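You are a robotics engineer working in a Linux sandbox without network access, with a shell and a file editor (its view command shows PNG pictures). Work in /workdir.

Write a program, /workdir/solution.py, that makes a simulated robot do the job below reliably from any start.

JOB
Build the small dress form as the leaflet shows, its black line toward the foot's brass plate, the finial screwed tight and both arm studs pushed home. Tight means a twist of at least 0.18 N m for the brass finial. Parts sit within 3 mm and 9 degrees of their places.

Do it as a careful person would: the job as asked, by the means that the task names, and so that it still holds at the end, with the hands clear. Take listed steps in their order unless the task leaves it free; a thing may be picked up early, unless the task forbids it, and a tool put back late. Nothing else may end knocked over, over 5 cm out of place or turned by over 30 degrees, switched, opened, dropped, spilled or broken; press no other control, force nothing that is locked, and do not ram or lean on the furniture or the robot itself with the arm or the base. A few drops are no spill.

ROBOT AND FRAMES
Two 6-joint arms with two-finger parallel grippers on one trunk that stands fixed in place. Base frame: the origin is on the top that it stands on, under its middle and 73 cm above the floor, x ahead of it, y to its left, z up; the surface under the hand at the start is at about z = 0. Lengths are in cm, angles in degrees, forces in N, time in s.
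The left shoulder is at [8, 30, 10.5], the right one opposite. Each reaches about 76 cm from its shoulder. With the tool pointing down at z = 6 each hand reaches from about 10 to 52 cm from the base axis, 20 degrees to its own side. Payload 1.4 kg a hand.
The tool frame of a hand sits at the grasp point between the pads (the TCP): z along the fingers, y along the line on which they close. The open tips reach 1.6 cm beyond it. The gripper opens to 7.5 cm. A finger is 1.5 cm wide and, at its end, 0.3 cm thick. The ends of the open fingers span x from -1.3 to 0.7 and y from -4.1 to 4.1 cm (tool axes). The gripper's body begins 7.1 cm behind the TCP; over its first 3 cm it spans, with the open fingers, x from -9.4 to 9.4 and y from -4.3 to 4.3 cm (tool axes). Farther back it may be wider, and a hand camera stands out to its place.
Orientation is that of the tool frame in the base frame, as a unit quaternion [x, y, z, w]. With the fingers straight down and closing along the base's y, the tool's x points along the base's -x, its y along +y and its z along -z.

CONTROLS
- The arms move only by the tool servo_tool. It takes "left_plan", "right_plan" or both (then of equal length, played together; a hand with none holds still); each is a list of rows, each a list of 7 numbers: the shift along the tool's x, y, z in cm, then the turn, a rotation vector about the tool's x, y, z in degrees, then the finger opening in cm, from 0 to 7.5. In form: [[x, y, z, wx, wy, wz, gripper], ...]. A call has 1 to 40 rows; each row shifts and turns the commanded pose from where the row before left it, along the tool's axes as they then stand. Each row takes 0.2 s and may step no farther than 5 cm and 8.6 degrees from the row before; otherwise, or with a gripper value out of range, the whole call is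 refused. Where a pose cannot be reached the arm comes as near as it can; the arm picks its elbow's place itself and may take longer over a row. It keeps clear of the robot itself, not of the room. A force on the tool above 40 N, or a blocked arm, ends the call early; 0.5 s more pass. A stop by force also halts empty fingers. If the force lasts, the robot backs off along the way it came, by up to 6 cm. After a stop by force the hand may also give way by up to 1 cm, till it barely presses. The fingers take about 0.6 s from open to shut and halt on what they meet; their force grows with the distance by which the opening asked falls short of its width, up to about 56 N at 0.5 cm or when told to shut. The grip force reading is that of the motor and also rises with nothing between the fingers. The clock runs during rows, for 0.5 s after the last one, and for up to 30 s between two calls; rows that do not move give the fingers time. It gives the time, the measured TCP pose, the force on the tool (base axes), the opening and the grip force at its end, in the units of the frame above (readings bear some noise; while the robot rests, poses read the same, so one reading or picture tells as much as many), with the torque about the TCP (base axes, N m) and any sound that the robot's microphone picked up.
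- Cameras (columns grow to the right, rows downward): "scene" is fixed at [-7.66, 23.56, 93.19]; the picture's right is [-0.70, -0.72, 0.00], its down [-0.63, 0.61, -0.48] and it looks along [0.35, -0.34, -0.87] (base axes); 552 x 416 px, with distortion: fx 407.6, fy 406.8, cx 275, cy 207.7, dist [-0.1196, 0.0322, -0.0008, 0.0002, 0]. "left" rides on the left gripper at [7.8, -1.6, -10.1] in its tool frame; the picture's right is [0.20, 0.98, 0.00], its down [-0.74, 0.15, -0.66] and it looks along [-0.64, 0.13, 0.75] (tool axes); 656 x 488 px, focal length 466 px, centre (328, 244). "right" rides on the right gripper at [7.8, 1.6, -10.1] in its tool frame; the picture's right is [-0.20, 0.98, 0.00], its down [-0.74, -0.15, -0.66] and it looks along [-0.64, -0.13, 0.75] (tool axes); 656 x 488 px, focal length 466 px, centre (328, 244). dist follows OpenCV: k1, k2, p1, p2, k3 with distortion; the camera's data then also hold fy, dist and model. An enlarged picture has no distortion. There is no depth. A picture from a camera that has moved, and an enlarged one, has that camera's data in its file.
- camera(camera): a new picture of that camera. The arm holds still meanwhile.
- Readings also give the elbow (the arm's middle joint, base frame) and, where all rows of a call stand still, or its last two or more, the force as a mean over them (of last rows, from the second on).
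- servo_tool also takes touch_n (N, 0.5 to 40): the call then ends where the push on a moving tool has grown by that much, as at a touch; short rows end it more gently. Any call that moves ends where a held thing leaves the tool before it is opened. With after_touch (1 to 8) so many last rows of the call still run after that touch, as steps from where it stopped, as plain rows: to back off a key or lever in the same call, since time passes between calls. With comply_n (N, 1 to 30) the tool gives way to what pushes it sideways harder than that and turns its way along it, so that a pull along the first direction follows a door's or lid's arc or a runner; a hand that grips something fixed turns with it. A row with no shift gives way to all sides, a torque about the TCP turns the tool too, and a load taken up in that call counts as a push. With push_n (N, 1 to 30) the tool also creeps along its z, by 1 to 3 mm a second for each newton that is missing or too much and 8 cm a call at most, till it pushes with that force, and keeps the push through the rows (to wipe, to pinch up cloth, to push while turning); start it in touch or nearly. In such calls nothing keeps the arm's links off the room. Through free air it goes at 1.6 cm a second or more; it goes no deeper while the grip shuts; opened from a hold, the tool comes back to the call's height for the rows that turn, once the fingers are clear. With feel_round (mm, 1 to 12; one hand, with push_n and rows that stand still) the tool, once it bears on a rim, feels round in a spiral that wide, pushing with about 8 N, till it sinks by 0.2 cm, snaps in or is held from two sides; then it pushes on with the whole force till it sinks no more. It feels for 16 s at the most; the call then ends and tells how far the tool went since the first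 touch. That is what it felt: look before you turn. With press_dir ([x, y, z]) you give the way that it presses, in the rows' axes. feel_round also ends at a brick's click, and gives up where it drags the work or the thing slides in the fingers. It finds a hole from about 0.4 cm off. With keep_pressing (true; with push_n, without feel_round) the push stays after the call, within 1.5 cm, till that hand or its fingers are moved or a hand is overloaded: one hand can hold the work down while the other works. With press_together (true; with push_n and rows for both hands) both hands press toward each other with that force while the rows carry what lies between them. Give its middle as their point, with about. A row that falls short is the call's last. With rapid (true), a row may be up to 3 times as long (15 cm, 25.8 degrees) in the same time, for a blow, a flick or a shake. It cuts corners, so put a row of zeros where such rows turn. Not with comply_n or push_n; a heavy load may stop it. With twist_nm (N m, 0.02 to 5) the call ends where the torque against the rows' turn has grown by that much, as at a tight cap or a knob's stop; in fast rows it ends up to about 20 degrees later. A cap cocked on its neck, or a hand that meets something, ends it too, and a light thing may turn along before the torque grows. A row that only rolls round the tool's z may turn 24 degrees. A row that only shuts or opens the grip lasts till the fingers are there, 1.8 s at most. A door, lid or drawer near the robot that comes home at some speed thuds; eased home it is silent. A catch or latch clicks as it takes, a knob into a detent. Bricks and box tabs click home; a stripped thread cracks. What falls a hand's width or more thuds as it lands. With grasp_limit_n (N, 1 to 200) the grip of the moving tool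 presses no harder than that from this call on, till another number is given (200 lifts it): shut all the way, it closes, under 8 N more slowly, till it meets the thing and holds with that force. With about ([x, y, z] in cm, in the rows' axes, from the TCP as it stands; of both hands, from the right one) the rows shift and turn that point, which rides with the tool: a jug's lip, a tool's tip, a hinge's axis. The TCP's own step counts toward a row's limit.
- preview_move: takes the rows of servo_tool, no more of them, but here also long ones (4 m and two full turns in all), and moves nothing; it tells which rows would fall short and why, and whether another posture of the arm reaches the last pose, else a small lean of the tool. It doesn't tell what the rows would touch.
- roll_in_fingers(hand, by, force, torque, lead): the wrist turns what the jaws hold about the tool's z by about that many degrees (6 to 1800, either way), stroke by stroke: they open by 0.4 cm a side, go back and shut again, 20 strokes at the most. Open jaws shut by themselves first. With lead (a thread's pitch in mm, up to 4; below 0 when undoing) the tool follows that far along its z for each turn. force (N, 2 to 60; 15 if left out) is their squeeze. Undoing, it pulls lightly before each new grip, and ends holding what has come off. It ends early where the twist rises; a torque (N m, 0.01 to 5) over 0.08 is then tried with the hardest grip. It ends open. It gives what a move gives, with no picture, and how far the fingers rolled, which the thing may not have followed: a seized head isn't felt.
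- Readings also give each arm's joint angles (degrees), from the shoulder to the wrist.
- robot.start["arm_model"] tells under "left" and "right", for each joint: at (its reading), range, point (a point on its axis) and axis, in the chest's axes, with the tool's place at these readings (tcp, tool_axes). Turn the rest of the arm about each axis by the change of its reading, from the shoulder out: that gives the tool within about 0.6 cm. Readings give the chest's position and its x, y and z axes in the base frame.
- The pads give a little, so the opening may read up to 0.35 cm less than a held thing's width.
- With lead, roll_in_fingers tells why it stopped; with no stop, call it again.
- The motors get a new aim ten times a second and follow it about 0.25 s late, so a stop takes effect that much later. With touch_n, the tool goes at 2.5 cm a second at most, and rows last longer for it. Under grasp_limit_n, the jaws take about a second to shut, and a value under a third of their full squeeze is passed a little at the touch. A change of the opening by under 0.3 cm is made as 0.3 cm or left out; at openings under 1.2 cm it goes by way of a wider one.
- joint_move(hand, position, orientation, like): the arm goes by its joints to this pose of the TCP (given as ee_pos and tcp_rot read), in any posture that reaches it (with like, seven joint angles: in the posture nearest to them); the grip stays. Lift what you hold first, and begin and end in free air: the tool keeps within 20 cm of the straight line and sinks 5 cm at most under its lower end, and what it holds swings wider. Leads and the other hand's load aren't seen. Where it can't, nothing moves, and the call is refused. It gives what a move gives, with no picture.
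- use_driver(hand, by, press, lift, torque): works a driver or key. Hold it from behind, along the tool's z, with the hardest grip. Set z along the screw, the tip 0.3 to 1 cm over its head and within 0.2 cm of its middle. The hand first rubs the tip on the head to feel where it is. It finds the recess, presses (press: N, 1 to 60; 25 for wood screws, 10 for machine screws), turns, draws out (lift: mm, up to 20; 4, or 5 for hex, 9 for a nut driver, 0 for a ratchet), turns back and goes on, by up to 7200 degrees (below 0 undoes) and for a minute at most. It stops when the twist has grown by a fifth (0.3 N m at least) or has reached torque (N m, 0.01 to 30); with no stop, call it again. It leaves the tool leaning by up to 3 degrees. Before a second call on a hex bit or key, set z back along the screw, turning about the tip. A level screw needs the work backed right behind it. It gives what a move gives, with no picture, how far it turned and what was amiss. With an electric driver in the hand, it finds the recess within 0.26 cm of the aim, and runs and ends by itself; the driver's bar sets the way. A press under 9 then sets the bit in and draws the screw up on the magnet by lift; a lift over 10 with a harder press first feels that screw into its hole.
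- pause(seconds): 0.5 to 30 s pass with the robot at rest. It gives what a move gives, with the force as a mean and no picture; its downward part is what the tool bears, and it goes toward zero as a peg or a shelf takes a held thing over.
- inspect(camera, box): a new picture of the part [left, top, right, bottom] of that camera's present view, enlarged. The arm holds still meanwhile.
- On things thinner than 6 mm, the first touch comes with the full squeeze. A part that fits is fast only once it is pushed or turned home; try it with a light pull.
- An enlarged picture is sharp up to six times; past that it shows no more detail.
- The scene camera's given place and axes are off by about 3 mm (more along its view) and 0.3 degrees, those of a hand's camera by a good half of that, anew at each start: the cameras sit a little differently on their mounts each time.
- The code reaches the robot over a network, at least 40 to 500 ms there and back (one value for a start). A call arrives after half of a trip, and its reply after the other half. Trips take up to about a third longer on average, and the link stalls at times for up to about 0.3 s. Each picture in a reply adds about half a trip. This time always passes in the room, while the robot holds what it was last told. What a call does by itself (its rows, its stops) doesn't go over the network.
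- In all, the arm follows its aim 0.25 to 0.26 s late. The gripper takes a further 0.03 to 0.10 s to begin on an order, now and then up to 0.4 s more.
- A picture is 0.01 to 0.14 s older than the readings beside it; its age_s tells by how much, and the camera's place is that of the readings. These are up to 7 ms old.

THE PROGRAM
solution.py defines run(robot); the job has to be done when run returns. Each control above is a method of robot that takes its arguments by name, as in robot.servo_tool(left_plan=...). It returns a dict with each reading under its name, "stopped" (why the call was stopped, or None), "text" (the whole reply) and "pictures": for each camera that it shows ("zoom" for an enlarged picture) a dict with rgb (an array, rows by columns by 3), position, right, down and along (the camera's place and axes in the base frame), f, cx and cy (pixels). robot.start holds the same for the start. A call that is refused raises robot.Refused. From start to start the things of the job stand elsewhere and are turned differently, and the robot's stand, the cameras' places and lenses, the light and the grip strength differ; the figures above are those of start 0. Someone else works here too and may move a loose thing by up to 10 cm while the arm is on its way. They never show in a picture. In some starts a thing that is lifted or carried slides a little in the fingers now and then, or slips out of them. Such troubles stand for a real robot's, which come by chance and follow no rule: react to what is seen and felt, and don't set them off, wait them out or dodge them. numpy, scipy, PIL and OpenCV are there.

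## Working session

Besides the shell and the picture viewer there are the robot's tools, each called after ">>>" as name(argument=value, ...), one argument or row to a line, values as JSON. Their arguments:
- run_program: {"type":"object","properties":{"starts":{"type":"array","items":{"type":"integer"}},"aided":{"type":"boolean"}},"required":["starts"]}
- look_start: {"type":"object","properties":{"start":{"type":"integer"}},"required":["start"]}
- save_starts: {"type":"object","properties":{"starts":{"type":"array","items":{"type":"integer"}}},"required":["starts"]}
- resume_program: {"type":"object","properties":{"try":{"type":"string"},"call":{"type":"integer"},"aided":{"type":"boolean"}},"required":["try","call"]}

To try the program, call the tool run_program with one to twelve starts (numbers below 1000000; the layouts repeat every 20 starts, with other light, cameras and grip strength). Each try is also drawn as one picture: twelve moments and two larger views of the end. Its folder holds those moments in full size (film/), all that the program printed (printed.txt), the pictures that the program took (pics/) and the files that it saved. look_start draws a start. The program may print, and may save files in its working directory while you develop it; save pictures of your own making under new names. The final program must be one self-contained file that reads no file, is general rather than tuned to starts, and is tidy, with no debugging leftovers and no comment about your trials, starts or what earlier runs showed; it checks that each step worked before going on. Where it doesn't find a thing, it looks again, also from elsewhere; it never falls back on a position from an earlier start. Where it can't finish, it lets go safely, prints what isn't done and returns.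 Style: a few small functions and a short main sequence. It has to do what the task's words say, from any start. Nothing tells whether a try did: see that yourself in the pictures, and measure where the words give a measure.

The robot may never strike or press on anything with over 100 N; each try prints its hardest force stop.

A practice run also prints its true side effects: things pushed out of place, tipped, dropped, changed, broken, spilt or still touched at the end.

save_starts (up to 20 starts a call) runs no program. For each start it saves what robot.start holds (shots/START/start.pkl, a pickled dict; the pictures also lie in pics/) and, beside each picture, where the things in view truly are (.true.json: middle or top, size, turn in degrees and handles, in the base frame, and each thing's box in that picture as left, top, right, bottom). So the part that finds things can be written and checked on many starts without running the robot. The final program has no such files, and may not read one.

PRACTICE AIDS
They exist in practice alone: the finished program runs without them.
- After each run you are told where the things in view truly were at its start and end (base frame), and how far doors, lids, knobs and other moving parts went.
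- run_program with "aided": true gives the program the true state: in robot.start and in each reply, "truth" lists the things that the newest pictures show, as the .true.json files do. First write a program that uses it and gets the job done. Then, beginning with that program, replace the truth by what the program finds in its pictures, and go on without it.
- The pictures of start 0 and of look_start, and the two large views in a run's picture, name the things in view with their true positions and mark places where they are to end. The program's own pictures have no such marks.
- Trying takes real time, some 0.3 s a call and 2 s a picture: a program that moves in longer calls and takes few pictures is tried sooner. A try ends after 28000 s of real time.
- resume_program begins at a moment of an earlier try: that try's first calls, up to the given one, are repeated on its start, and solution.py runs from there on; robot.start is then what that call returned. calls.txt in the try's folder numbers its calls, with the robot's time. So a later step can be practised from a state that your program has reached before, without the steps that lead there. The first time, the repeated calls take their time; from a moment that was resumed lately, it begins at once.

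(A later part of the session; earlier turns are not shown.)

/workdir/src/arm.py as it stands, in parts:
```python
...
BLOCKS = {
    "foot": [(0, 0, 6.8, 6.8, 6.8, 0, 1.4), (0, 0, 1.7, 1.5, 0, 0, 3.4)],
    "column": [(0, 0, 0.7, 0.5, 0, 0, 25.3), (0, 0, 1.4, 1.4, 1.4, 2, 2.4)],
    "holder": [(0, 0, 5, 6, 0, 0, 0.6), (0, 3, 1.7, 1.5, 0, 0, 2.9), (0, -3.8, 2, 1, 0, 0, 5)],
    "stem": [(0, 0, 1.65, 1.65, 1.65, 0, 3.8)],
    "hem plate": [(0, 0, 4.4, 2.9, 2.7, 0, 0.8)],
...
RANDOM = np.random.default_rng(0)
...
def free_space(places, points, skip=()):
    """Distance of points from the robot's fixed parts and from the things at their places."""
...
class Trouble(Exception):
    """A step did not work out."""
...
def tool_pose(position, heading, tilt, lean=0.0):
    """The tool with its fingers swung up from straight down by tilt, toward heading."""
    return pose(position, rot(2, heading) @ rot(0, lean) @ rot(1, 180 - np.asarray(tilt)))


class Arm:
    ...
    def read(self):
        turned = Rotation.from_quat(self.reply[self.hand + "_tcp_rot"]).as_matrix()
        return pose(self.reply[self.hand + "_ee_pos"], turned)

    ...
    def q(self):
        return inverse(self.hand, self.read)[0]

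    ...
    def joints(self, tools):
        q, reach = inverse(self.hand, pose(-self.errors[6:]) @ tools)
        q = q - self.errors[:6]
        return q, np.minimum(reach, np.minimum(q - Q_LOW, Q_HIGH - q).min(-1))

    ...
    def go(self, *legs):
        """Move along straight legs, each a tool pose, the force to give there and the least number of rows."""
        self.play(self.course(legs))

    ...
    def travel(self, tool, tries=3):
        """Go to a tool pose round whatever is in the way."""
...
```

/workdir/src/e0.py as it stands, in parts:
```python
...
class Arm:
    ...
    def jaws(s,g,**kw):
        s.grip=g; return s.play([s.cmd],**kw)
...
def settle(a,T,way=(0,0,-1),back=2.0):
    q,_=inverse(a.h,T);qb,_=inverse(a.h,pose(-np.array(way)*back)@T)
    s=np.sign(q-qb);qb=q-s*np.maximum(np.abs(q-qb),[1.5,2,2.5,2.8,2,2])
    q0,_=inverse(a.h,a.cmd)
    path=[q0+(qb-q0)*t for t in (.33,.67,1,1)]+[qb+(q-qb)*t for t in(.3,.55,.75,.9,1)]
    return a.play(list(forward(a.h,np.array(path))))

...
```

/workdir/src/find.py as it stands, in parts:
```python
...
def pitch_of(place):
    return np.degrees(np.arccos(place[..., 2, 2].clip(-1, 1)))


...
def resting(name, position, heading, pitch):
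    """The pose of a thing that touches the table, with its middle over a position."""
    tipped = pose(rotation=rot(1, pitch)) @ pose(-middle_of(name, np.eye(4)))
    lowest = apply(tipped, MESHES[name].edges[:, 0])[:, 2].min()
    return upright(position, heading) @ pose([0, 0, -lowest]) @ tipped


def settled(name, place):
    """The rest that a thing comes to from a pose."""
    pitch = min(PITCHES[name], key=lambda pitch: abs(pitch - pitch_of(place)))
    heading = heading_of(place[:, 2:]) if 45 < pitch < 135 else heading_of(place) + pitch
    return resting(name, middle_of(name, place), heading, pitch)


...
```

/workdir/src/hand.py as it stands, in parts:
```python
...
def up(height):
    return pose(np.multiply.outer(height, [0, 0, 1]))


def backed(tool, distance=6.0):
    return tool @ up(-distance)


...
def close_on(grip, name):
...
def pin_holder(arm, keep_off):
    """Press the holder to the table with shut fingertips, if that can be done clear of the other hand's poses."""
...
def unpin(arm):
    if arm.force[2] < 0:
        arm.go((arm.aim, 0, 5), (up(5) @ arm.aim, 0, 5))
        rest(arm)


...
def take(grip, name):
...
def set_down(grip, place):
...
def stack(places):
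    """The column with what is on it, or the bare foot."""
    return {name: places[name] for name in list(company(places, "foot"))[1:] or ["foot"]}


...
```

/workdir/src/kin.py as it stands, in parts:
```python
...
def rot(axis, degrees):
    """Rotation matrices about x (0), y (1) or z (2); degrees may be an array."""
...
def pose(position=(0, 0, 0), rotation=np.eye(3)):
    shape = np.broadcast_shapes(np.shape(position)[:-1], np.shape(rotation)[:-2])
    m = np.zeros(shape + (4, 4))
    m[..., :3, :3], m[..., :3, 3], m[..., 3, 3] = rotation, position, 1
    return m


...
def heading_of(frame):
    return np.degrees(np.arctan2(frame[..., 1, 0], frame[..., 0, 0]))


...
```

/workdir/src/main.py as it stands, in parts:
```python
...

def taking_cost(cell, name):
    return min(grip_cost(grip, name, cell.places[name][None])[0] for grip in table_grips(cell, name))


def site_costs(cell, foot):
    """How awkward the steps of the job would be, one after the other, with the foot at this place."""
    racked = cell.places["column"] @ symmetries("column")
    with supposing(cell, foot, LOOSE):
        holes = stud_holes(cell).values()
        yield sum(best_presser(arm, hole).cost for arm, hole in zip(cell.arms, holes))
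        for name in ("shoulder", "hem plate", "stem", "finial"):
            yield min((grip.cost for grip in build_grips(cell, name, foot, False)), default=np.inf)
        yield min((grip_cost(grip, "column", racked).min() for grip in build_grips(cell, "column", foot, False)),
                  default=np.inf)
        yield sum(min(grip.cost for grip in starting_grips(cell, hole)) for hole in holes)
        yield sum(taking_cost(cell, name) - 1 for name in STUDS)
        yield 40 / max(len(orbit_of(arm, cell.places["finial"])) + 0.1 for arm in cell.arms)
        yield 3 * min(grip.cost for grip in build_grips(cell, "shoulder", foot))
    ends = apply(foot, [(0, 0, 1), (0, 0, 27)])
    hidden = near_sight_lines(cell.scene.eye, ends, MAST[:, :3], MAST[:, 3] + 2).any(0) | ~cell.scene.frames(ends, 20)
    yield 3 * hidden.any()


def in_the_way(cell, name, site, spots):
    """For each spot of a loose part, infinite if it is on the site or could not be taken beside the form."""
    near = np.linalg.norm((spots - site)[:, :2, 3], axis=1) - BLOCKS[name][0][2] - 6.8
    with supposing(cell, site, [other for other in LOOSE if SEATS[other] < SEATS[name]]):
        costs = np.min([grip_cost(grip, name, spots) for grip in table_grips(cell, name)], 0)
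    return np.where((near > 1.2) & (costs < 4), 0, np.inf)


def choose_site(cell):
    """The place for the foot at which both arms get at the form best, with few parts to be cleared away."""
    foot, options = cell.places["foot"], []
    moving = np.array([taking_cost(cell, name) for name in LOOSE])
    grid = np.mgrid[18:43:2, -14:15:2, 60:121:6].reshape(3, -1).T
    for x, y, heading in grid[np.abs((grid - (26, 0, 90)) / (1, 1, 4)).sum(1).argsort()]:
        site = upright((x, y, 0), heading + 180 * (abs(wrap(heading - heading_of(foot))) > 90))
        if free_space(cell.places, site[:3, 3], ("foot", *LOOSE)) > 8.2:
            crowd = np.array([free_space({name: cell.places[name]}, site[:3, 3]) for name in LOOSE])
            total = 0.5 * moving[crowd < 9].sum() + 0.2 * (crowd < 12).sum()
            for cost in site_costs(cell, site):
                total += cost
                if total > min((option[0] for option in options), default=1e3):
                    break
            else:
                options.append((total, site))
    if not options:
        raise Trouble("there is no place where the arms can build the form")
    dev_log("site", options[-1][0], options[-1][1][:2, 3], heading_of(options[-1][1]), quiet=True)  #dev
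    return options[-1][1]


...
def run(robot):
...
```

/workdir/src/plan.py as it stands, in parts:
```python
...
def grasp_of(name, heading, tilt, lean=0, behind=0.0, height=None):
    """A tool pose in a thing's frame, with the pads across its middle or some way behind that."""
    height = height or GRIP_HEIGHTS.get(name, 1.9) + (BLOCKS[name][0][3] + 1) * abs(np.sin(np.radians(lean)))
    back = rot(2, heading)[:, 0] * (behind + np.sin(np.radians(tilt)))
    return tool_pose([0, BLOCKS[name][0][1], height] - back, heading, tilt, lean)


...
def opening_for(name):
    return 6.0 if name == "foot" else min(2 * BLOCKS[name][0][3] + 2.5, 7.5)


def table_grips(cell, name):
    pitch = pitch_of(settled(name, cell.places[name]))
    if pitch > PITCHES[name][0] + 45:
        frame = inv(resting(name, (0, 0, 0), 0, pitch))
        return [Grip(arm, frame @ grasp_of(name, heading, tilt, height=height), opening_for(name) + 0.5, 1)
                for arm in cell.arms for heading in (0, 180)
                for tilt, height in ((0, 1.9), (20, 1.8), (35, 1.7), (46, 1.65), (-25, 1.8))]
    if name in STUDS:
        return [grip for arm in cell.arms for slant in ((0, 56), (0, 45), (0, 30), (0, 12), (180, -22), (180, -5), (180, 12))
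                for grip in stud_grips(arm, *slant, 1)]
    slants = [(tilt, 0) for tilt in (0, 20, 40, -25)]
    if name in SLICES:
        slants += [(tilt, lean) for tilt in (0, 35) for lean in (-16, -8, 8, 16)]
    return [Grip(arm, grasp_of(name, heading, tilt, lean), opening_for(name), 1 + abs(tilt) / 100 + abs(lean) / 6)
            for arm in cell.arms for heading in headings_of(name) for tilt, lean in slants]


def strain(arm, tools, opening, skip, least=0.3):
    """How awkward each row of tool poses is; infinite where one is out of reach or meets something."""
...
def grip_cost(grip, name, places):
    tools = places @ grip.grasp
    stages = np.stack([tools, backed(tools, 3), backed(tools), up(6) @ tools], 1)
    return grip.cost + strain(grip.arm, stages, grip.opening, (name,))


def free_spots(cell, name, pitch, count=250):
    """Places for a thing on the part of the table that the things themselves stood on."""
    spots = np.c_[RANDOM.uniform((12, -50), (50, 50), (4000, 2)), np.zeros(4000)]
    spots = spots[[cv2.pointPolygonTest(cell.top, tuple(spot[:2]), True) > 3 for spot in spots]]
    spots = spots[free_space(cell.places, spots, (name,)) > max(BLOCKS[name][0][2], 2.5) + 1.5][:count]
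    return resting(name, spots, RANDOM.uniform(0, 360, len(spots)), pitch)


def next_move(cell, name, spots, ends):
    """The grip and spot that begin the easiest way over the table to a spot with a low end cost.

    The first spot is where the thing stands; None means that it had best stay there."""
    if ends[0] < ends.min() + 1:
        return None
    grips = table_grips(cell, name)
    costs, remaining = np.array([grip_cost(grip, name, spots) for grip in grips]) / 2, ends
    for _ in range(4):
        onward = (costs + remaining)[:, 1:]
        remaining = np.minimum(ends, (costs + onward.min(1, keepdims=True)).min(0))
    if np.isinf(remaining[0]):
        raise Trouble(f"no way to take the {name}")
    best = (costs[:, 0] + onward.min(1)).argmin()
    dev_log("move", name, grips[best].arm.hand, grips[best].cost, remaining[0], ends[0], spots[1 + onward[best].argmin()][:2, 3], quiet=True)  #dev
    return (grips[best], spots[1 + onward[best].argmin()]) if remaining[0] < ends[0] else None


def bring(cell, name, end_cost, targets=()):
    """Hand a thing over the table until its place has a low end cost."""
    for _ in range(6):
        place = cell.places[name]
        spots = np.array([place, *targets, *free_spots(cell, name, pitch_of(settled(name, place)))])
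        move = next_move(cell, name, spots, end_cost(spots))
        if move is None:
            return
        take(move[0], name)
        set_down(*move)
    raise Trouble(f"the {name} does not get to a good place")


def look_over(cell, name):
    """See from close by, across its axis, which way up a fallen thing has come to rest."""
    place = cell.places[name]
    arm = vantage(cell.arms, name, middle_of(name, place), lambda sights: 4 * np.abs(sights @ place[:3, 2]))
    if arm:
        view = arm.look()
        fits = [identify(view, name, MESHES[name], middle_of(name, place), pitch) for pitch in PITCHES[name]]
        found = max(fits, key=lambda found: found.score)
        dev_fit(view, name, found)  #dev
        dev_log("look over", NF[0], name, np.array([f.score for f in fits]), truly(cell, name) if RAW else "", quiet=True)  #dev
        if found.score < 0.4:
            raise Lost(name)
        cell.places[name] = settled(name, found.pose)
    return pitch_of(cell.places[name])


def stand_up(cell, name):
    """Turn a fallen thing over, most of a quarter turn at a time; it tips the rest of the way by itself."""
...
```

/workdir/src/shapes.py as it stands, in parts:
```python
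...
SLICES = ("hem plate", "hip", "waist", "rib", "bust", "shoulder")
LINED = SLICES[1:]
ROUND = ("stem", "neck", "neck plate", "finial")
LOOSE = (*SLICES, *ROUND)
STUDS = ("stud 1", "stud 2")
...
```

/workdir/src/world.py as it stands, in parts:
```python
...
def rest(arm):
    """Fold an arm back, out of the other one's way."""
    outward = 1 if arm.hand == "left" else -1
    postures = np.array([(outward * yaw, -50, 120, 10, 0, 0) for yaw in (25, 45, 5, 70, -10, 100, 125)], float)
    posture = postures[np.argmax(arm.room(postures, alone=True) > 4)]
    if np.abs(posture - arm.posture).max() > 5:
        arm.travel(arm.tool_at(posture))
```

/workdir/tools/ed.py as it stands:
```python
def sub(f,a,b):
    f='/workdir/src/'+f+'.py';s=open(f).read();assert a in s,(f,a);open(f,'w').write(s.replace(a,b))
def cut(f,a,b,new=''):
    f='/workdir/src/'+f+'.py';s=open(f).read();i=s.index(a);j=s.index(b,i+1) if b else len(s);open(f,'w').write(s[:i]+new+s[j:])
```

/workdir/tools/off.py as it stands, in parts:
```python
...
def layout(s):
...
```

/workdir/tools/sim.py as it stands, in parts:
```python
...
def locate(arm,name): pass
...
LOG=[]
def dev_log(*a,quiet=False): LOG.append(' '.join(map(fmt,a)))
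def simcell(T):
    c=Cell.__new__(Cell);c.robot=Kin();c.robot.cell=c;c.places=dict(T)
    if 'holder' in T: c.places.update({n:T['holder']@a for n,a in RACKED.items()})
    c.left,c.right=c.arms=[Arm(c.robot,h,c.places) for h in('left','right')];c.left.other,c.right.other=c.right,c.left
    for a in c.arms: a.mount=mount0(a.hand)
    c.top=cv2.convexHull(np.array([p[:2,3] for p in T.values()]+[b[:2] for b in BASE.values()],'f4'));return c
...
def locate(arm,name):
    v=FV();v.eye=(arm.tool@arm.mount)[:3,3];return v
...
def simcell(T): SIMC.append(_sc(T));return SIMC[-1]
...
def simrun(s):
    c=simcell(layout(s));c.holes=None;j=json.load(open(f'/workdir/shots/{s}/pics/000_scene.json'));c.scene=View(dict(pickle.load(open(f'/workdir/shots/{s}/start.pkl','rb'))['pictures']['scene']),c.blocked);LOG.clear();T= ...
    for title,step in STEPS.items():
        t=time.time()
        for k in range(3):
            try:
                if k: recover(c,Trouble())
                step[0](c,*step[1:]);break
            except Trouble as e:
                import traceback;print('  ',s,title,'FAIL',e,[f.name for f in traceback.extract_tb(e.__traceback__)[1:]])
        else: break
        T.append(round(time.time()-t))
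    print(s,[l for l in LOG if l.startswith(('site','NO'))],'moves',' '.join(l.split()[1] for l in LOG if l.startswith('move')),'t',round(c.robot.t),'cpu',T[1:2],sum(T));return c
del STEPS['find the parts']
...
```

```bash
cd /workdir && cat > /tmp/t.py <<'E'
exec(open('/workdir/tools/sim.py').read())
for s,n in((0,'finial'),(3,'hem plate'),(4,'neck plate'),(7,'hem plate'),(8,'finial'),(12,'waist'),(9,'rib'),(14,'rib'),(19,'rib')):
    c=simcell(layout(s));P=c.places[n];blk=[]
    for o in list(c.places):
        if o!=n and np.isinf(taking_cost(c,n)):
            Q=c.places.pop(o)
            if taking_cost(c,n)<np.inf: blk.append(o)
            c.places[o]=Q
    print(s,n,P[:2,3],round(heading_of(P)),'blockers',blk)
    R=[]
    for a in c.arms:
      G=[(h,t,l) for h in (range(0,360,15) if n in ROUND else (0,180)) for t in range(-30,55,10) for l in range(-24,25,8)]
      T=P@np.array([grasp_of(n,*g) for g in G]);S=np.stack([T,backed(T,3),backed(T),up(6)@T],1);q,reach=a.joints(S)
      room=a.room(q.reshape(-1,6),opening_for(n),(n,),low=True,alone=True).reshape(-1,4)
      R+=[(room[k].min().round(2),a.hand,G[k],room[k],reach[k].min().round()) for k in range(len(G)) if reach[k].min()>3]
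    R.sort(key=lambda r:-r[0])
    for r in R[:2]+[r for r in R if abs(r[2][2])<=8][:1]+[r for r in R if r[2][2]==0][:1]: print('   ',*r)
E
timeout 300 python3 -u /tmp/t.py
```

```text
0 finial [ 64.4 -28.1] 100 blockers ['column']
    -0.46 right (150, -30, 16) [-0.46  0.61  2.25  0.26] 7.0
    -0.76 right (150, -30, 24) [-0.76  0.68  1.68  0.48] 17.0
    -1.88 right (240, 50, 0) [-1.88 -1.75 -1.6  -1.08] 45.0
    -1.88 right (240, 50, 0) [-1.88 -1.75 -1.6  -1.08] 45.0
3 hem plate [15.6 21.6] -102 blockers []
    1.64 right (180, 50, 24) [1.64 2.04 3.2  2.78] 61.0
    1.6 right (180, 40, 24) [1.6  2.15 3.87 2.73] 61.0
    0.85 left (0, -10, -8) [0.85 1.59 2.38 1.98] 11.0
    0.03 left (0, 10, 0) [0.03 0.1  0.16 0.87] 17.0
4 neck plate [ 12.8 -37. ] -8 blockers []
    1.34 right (0, -10, 24) [1.34 2.31 3.35 1.34] 4.0
    1.22 right (0, 0, 24) [1.22 1.86 2.51 1.34] 5.0
    0.18 right (15, 0, 8) [0.18 0.42 0.69 0.18] 11.0
    -0.2 right (315, -30, 0) [-0.2   1.18  1.7   0.22] 7.0
7 hem plate [ 4.2 15.2] 164 blockers []
    -0.42 right (0, 50, -24) [-0.42 -0.26  0.4   1.34] 25.0
    -0.52 right (180, -30, 24) [-0.52  0.93  3.02  2.9 ] 26.0
    -0.56 left (180, -30, 8) [-0.56  0.2   1.18  1.09] 9.0
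    -0.85 left (180, -30, 0) [-0.85 -0.06  0.4   0.02] 13.0
8 finial [ 64.6 -39.9] -178 blockers ['column']
    2.34 right (180, 50, 24) [2.34 3.14 3.05 2.88] 33.0
    1.94 right (195, 50, 24) [1.94 4.45 4.35 2.99] 7.0
    1.39 right (195, 50, 8) [1.39 2.61 3.64 2.47] 25.0
    1.12 right (210, 50, 0) [1.12 2.65 2.67 1.79] 16.0
12 waist [ 60.  -18.9] -76 blockers []
    3.51 right (180, 40, -24) [3.51 5.61 7.71 8.25] 5.0
    3.47 right (180, 30, -24) [3.47 5.85 8.22 8.24] 13.0
9 rib [9.5 7.8] -59 blockers []
    2.27 right (180, 40, 24) [2.27 2.99 4.12 2.27] 32.0
    2.23 right (180, 30, 24) [2.23 3.08 4.19 2.23] 20.0
    1.07 left (0, 20, -8) [1.07 1.51 2.37 1.41] 32.0
    0.18 left (0, -20, 0) [0.18 0.4  0.75 0.18] 6.0
14 rib [14.1 20.9] -47 blockers []
    1.03 right (180, 30, -24) [1.03 2.76 3.32 2.16] 56.0
    1.01 left (0, -10, 24) [1.01 2.46 3.1  2.28] 7.0
    0.87 right (180, 30, -8) [0.87 2.71 4.59 2.07] 31.0
    0.84 right (180, 30, 0) [0.84 2.75 4.64 2.06] 14.0
19 rib [15.5 19.7] -15 blockers []
    3.75 right (180, 40, -24) [3.75 5.85 7.85 5.46] 14.0
    3.67 right (180, 40, -16) [3.67 5.88 8.08 5.38] 15.0
    3.56 left (0, -10, 8) [3.56 5.7  6.68 5.58] 11.0
    3.03 left (0, -10, 0) [3.03 4.1  5.11 4.92] 15.0
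```

```bash
cd /workdir && cat > /tmp/e2.py <<'E'
exec(open('tools/ed.py').read())
cut('main','def taking_cost(','def site_costs(')
sub('plan','def free_spots(','''def taking_costs(cell, name, places):
    return np.min([grip_cost(grip, name, places) for grip in table_grips(cell, name)], 0)


def taking_cost(cell, name):
    return taking_costs(cell, name, cell.places[name][None])[0]


def free_spots(''')
sub('main','np.min([grip_cost(grip, name, spots) for grip in table_grips(cell, name)], 0)','taking_costs(cell, name, spots)')
sub('main','[taking_cost(cell, name) for name in LOOSE])','[taking_cost(cell, name) for name in LOOSE]).clip(max=8)')
sub('plan','''    if name in SLICES:
        slants += [(tilt, lean) for tilt in (0, 35) for lean in (-16, -8, 8, 16)]''','''    if name in (*LINED, "finial"):
        slants += [(tilt, lean) for tilt in (0, 35) for lean in (-8, 8)]''')
sub('plan','''    if ends[0] < ends.min() + 1:
        return None
''','')
cut('plan','def bring(','def look_over','''def best_drag(cell, name):
    """The easiest way to slide a thing to where it can be taken: its cost, the arm, its pose and the shift."""
    place, (_, _, length, _, _, _, _), top = cell.places[name], BLOCKS[name][0], BLOCKS[name][-1][6]
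    shifts = np.array([far * rot(2, way)[:, 0] for far in (5, 9, 13, 18) for way in range(0, 360, 15)])
    path = place[:3, 3] + shifts[:, None] * np.linspace(0, 1, 10)[:, None]
    clear = free_space(cell.places, path, (name,))
    shifts = shifts[(clear.min(1) > min(clear[0, 0] - 0.2, length + 0.5)) & on_top(cell, path[:, -1])]
    best = np.inf, None, None, None
    if len(shifts):
        ends = taking_costs(cell, name, pose(shifts) @ place) + np.linalg.norm(shifts, axis=1) / 40
        heading, tilt = np.mgrid[0:360:15, -30:51:10].reshape(2, -1)
        tools = backed(tool_pose(place[:3, 3] + [0, 0, top - 0.2], heading, tilt), 1.6)
        for shift, end in zip(shifts[ends.argsort()[:6]], np.sort(ends)):
            for arm in cell.arms:
                stages = np.stack([backed(tools), tools, pose(shift / 2) @ tools, pose(shift) @ backed(tools, 0.1)], 1)
                costs = end + strain(arm, stages, 0, (name,)) + np.abs(tilt) / 60
                best = min(best, (costs.min(), arm, tools[costs.argmin()], shift), key=lambda option: option[0])
    return best


def drag(cell, name):
    """Slide a thing out of an awkward corner with shut fingertips in its hole; returns whether that was done."""
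    upright_with_hole = name in LOOSE[:-1] and pitch_of(cell.places[name]) < 45
    awkward = taking_cost(cell, name) if upright_with_hole else 0
    cost, arm, tool, shift = best_drag(cell, name) if awkward > 2.6 else (np.inf,) * 4
    if not cost < awkward + 0.5:
        return False
    dev_log("drag", name, arm.hand, awkward, cost, shift, quiet=True)  #dev
    before = cell.places[name]
    rest(arm.other)
    arm.jaws(0)
    arm.travel(backed(tool))
    locate(arm, name)
    tool = pose((cell.places[name] - before)[:3, 3]) @ tool
    arm.settle(backed(tool, 3), up(0.7) @ tool, 0.18)
    arm.go((tool, 0, 3), (tool, (0, 0, -3), 3), (pose(shift) @ tool, (0, 0, -3), 24))
    cell.places[name] = pose((arm.tool - tool)[:3, 3] * [1, 1, 0]) @ cell.places[name]
    arm.go((up(1) @ arm.aim, 0, 5), (up(1) @ backed(arm.aim, 5), 0, 5))
    locate(arm, name)
    return True


def bring(cell, name, end_cost, targets=()):
    """Hand a thing over the table until its place has a low end cost."""
    for _ in range(7):
        place = cell.places[name]
        spots = np.array([place, *targets, *free_spots(cell, name, pitch_of(settled(name, place)))])
        ends = end_cost(spots)
        if ends[0] < ends.min() + 1:
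            return
        if not drag(cell, name):
            move = next_move(cell, name, spots, ends)
            if move is None:
                return
            take(move[0], name)
            set_down(*move)
    raise Trouble(f"the {name} does not get to a good place")


''')
sub('plan','''def free_spots(''','''def on_top(cell, points):
    """Whether points lie well inside the part of the table that the things themselves stood on."""
    return np.array([cv2.pointPolygonTest(cell.top, tuple(point[:2]), True) > 3 for point in points])


def free_spots(''')
cut('plan','    """Places for a thing on the part','    spots = np.c_[RANDOM')
cut('plan','    spots = spots[[cv2.point','    spots = spots[free_space','    spots = spots[on_top(cell, spots)]\n')
E
python3 /tmp/e2.py; sed -i "s/startswith(('site','NO'))/startswith(('site','NO','drag','pin'))/" tools/sim.py; cat >> tools/sim.py <<'E'
_do=draw_out
def draw_out(grip,name):
    if name in STUDS:
        close_on(grip,name);a=grip.arm;ax=(a.tool@a.hold)[:3,2];pin_holder(a.other,[a.aim,pose(3*ax)@a.aim]);a.go((pose(3*ax*[1,1,0])@a.aim,0,3));unpin(a.other)
    else: _do(grip,name)
E
cat > /tmp/t.py <<'E'
exec(open('/workdir/tools/sim.py').read())
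for s,n in((3,'hem plate'),(4,'neck plate'),(7,'hem plate'),(12,'waist'),(9,'rib'),(14,'rib')):
    c=simcell(layout(s));LOG.clear()
    try: print(s,drag(c,n),LOG[:1],taking_cost(c,n))
    except Trouble as e: print(s,e,LOG[:1])
import cProfile,pstats
cProfile.run('simrun(6)','/tmp/p');pstats.Stats('/tmp/p').sort_stats('cumtime').print_stats(22)
E
timeout 560 python3 -u /tmp/t.py | cut -c1-220
```

```text
3 True ['drag hem plate left inf 1.28 [ 2.5  -4.33  0.  ]'] 1.0759108109726119
4 True ['drag neck plate right inf 2.12 [7.79 4.5  0.  ]'] 1.0783430606479025
7 True ['drag hem plate left inf 1.28 [ 3.54 -3.54  0.  ]'] 1.0758702759356584
12 True ['drag waist right inf 2.10 [-18.   0.   0.]'] 1.079997558759179
9 True ['drag rib left 2.76 1.28 [4.83 1.29 0.  ]'] 1.0750780604680235
14 True ['drag rib left 2.98 1.49 [ 8.69 -2.33  0.  ]'] 1.0753169765859893Traceback (most recent call last):
  File "/tmp/t.py", line 7, in <module>
    cProfile.run('simrun(6)','/tmp/p');pstats.Stats('/tmp/p').sort_stats('cumtime').print_stats(22)
    ~~~~~~~~~~~~^^^^^^^^^^^^^^^^^^^^^^
    return _pyprofile._Utils(Profile).run(statement, filename, sort)
           ~~~~~~~~~~~~~~~~~~~~~~~~~~~~~~^^^^^^^^^^^^^^^^^^^^^^^^^^^
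    prof.run(statement)
    ~~~~~~~~^^^^^^^^^^^
    return self.runctx(cmd, dict, dict)
           ~~~~~~~~~~~^^^^^^^^^^^^^^^^^
    exec(cmd, globals, locals)
    ~~~~^^^^^^^^^^^^^^^^^^^^^^
  File "<string>", line 1, in <module>
  File "<string>", line 72, in simrun
  File "src/stud.py", line 97, in tighten_finial
    for gain in screw_in(cell, arm, axis, grasps):
                ~~~~~~~~^^^^^^^^^^^^^^^^^^^^^^^^^
  File "src/stud.py", line 76, in screw_in
    gain = twist - np.median([free for near, free in cell.twists[:36] if abs(near - at) < 5] or 0.1)
                                                     ^^^^^^^^^^^
AttributeError: 'Cell' object has no attribute 'twists'
```

```bash
cd /workdir && grep -c both_views tools/sim.py; cat >> tools/sim.py <<'E'
def both_views(arm): return None,None
def bare_hole(v,h): return None
def look_over(c,n): return pitch_of(c.places[n])
_sc2=simcell
def simcell(T):
    c=_sc2(T);c.fallen=set();c.twists=[];return c
E
cat > /tmp/t.py <<'E'
exec(open('/workdir/tools/sim.py').read())
import cProfile,pstats
cProfile.run('simrun(6)','/tmp/p');pstats.Stats('/tmp/p').sort_stats('cumtime').print_stats(16)
E
cat > /tmp/t2.py <<'E'
exec(open('/workdir/tools/sim.py').read())
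for n,p in(('finial',88),('stem',90),('stem',180),('neck',93),('neck',180),('neck plate',90),('stud 1',180)):
  for h in (0,100,200):
    c=simcell(layout(5));LOG.clear();c.places[n]=resting(n,(40,8,0),h,p)
    try: stand_up(c,n);print(n,p,h,len([l for l in LOG if l.startswith('move')]),end='; ')
    except Trouble as e: print(n,p,h,e,LOG[-1:])
E
export OMP_NUM_THREADS=1 OPENBLAS_NUM_THREADS=1; (timeout 560 python3 -u /tmp/t2.py > /tmp/b.txt 2>&1 &  timeout 560 python3 -u /tmp/t.py | cut -c1-220; wait); cat /tmp/b.txt
```

```text
0
6 ['site 5.70 [20.  2.] -96.00', 'pin 3.14 19', 'pin 4.82 2'] moves foot hem hip waist rib bust shoulder neck t 1554 cpu [2] 137
Thu Dec 31 20:38:32 2026    /tmp/p

         39851544 function calls (39849848 primitive calls) in 137.867 seconds

   Ordered by: cumulative time
   List reduced from 530 to 16 due to restriction <16>

   ncalls  tottime  percall  cumtime  percall filename:lineno(function)
        1    0.000    0.000  137.914  137.914 {built-in method builtins.exec}
        1    0.000    0.000  137.914  137.914 <string>:1(<module>)
        1    0.001    0.001  137.914  137.914 <string>:65(simrun)
        1    0.000    0.000  103.083  103.083 src/main.py:66(place_foot)
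        1    0.090    0.090  101.503  101.503 src/main.py:44(choose_site)
     4844    0.041    0.000   97.779    0.020 src/main.py:17(site_costs)
    71703    1.684    0.000   89.436    0.001 src/plan.py:60(strain)
    34135    2.726    0.000   88.112    0.003 src/arm.py:190(room)
    59234    0.560    0.000   72.373    0.001 src/plan.py:70(grip_cost)
     1602    0.011    0.000   69.901    0.044 {built-in method builtins.sum}
    46751    9.081    0.000   62.974    0.001 src/arm.py:79(free_space)
      559    0.080    0.000   51.150    0.092 src/plan.py:76(taking_costs)
      549    0.002    0.000   50.563    0.092 src/plan.py:80(taking_cost)
      798    0.002    0.000   49.761    0.062 src/main.py:28(<genexpr>)
   932033   49.428    0.000   49.428    0.000 src/arm.py:64(block_distance)
       13    0.001    0.000   28.188    2.168 src/job.py:117(fetch)


finial 88 0 2; finial 88 100 1; finial 88 200 1; stem 90 0 2; stem 90 100 1; stem 90 200 1; stem 180 0 4; stem 180 100 3; stem 180 200 3; neck 93 0 2; neck 93 100 1; neck 93 200 1; neck 180 0 4; neck 180 100 3; neck 180 200 3; neck plate 90 0 2; neck plate 90 100 1; neck plate 90 200 1; stud 1 180 0 2; stud 1 180 100 1; stud 1 180 200 1; 
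```

```bash
cd /workdir && ls && wc -l src/*.py && cat tools/b.sh
```

```text
pics
runs
shots
solution.py
src
start0
tools
v
   366 src/arm.py
    90 src/calib.py
    94 src/dv.py
   111 src/e0.py
   142 src/find.py
   287 src/hand.py
   183 src/job.py
   124 src/kin.py
   249 src/main.py
   197 src/plan.py
   173 src/see.py
   157 src/shapes.py
   291 src/stud.py
   140 src/survey.py
    73 src/world.py
     0 src/x0.py
    20 src/x1.py
    24 src/x10.py
    12 src/x11.py
    13 src/x12.py
     6 src/x13.py
    12 src/x14.py
    12 src/x15.py
    12 src/x16.py
    14 src/x17.py
    14 src/x18.py
     5 src/x19.py
     9 src/x2.py
    15 src/x20.py
    23 src/x21.py
    37 src/x3.py
    19 src/x4.py
    14 src/x5.py
    27 src/x6.py
    31 src/x7.py
    33 src/x8.py
    16 src/x9.py
  3045 total
#!/bin/bash
# usage: b.sh xN [checkpoint.pkl]
cd /workdir; f=""; for m in kin shapes see arm world find calib survey hand plan job stud main; do [ -f src/$m.py ] && f="$f src/$m.py"; done
cat $f src/dv.py src/$1.py > solution.py
[ -n "$2" ] && echo "STATE='$(base64 -w0 $2)'" >> solution.py && python3 -c "import pickle;print('call',pickle.load(open('$2','rb'))['calls'])"
python3 -c "import ast;ast.parse(open('solution.py').read())"
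```

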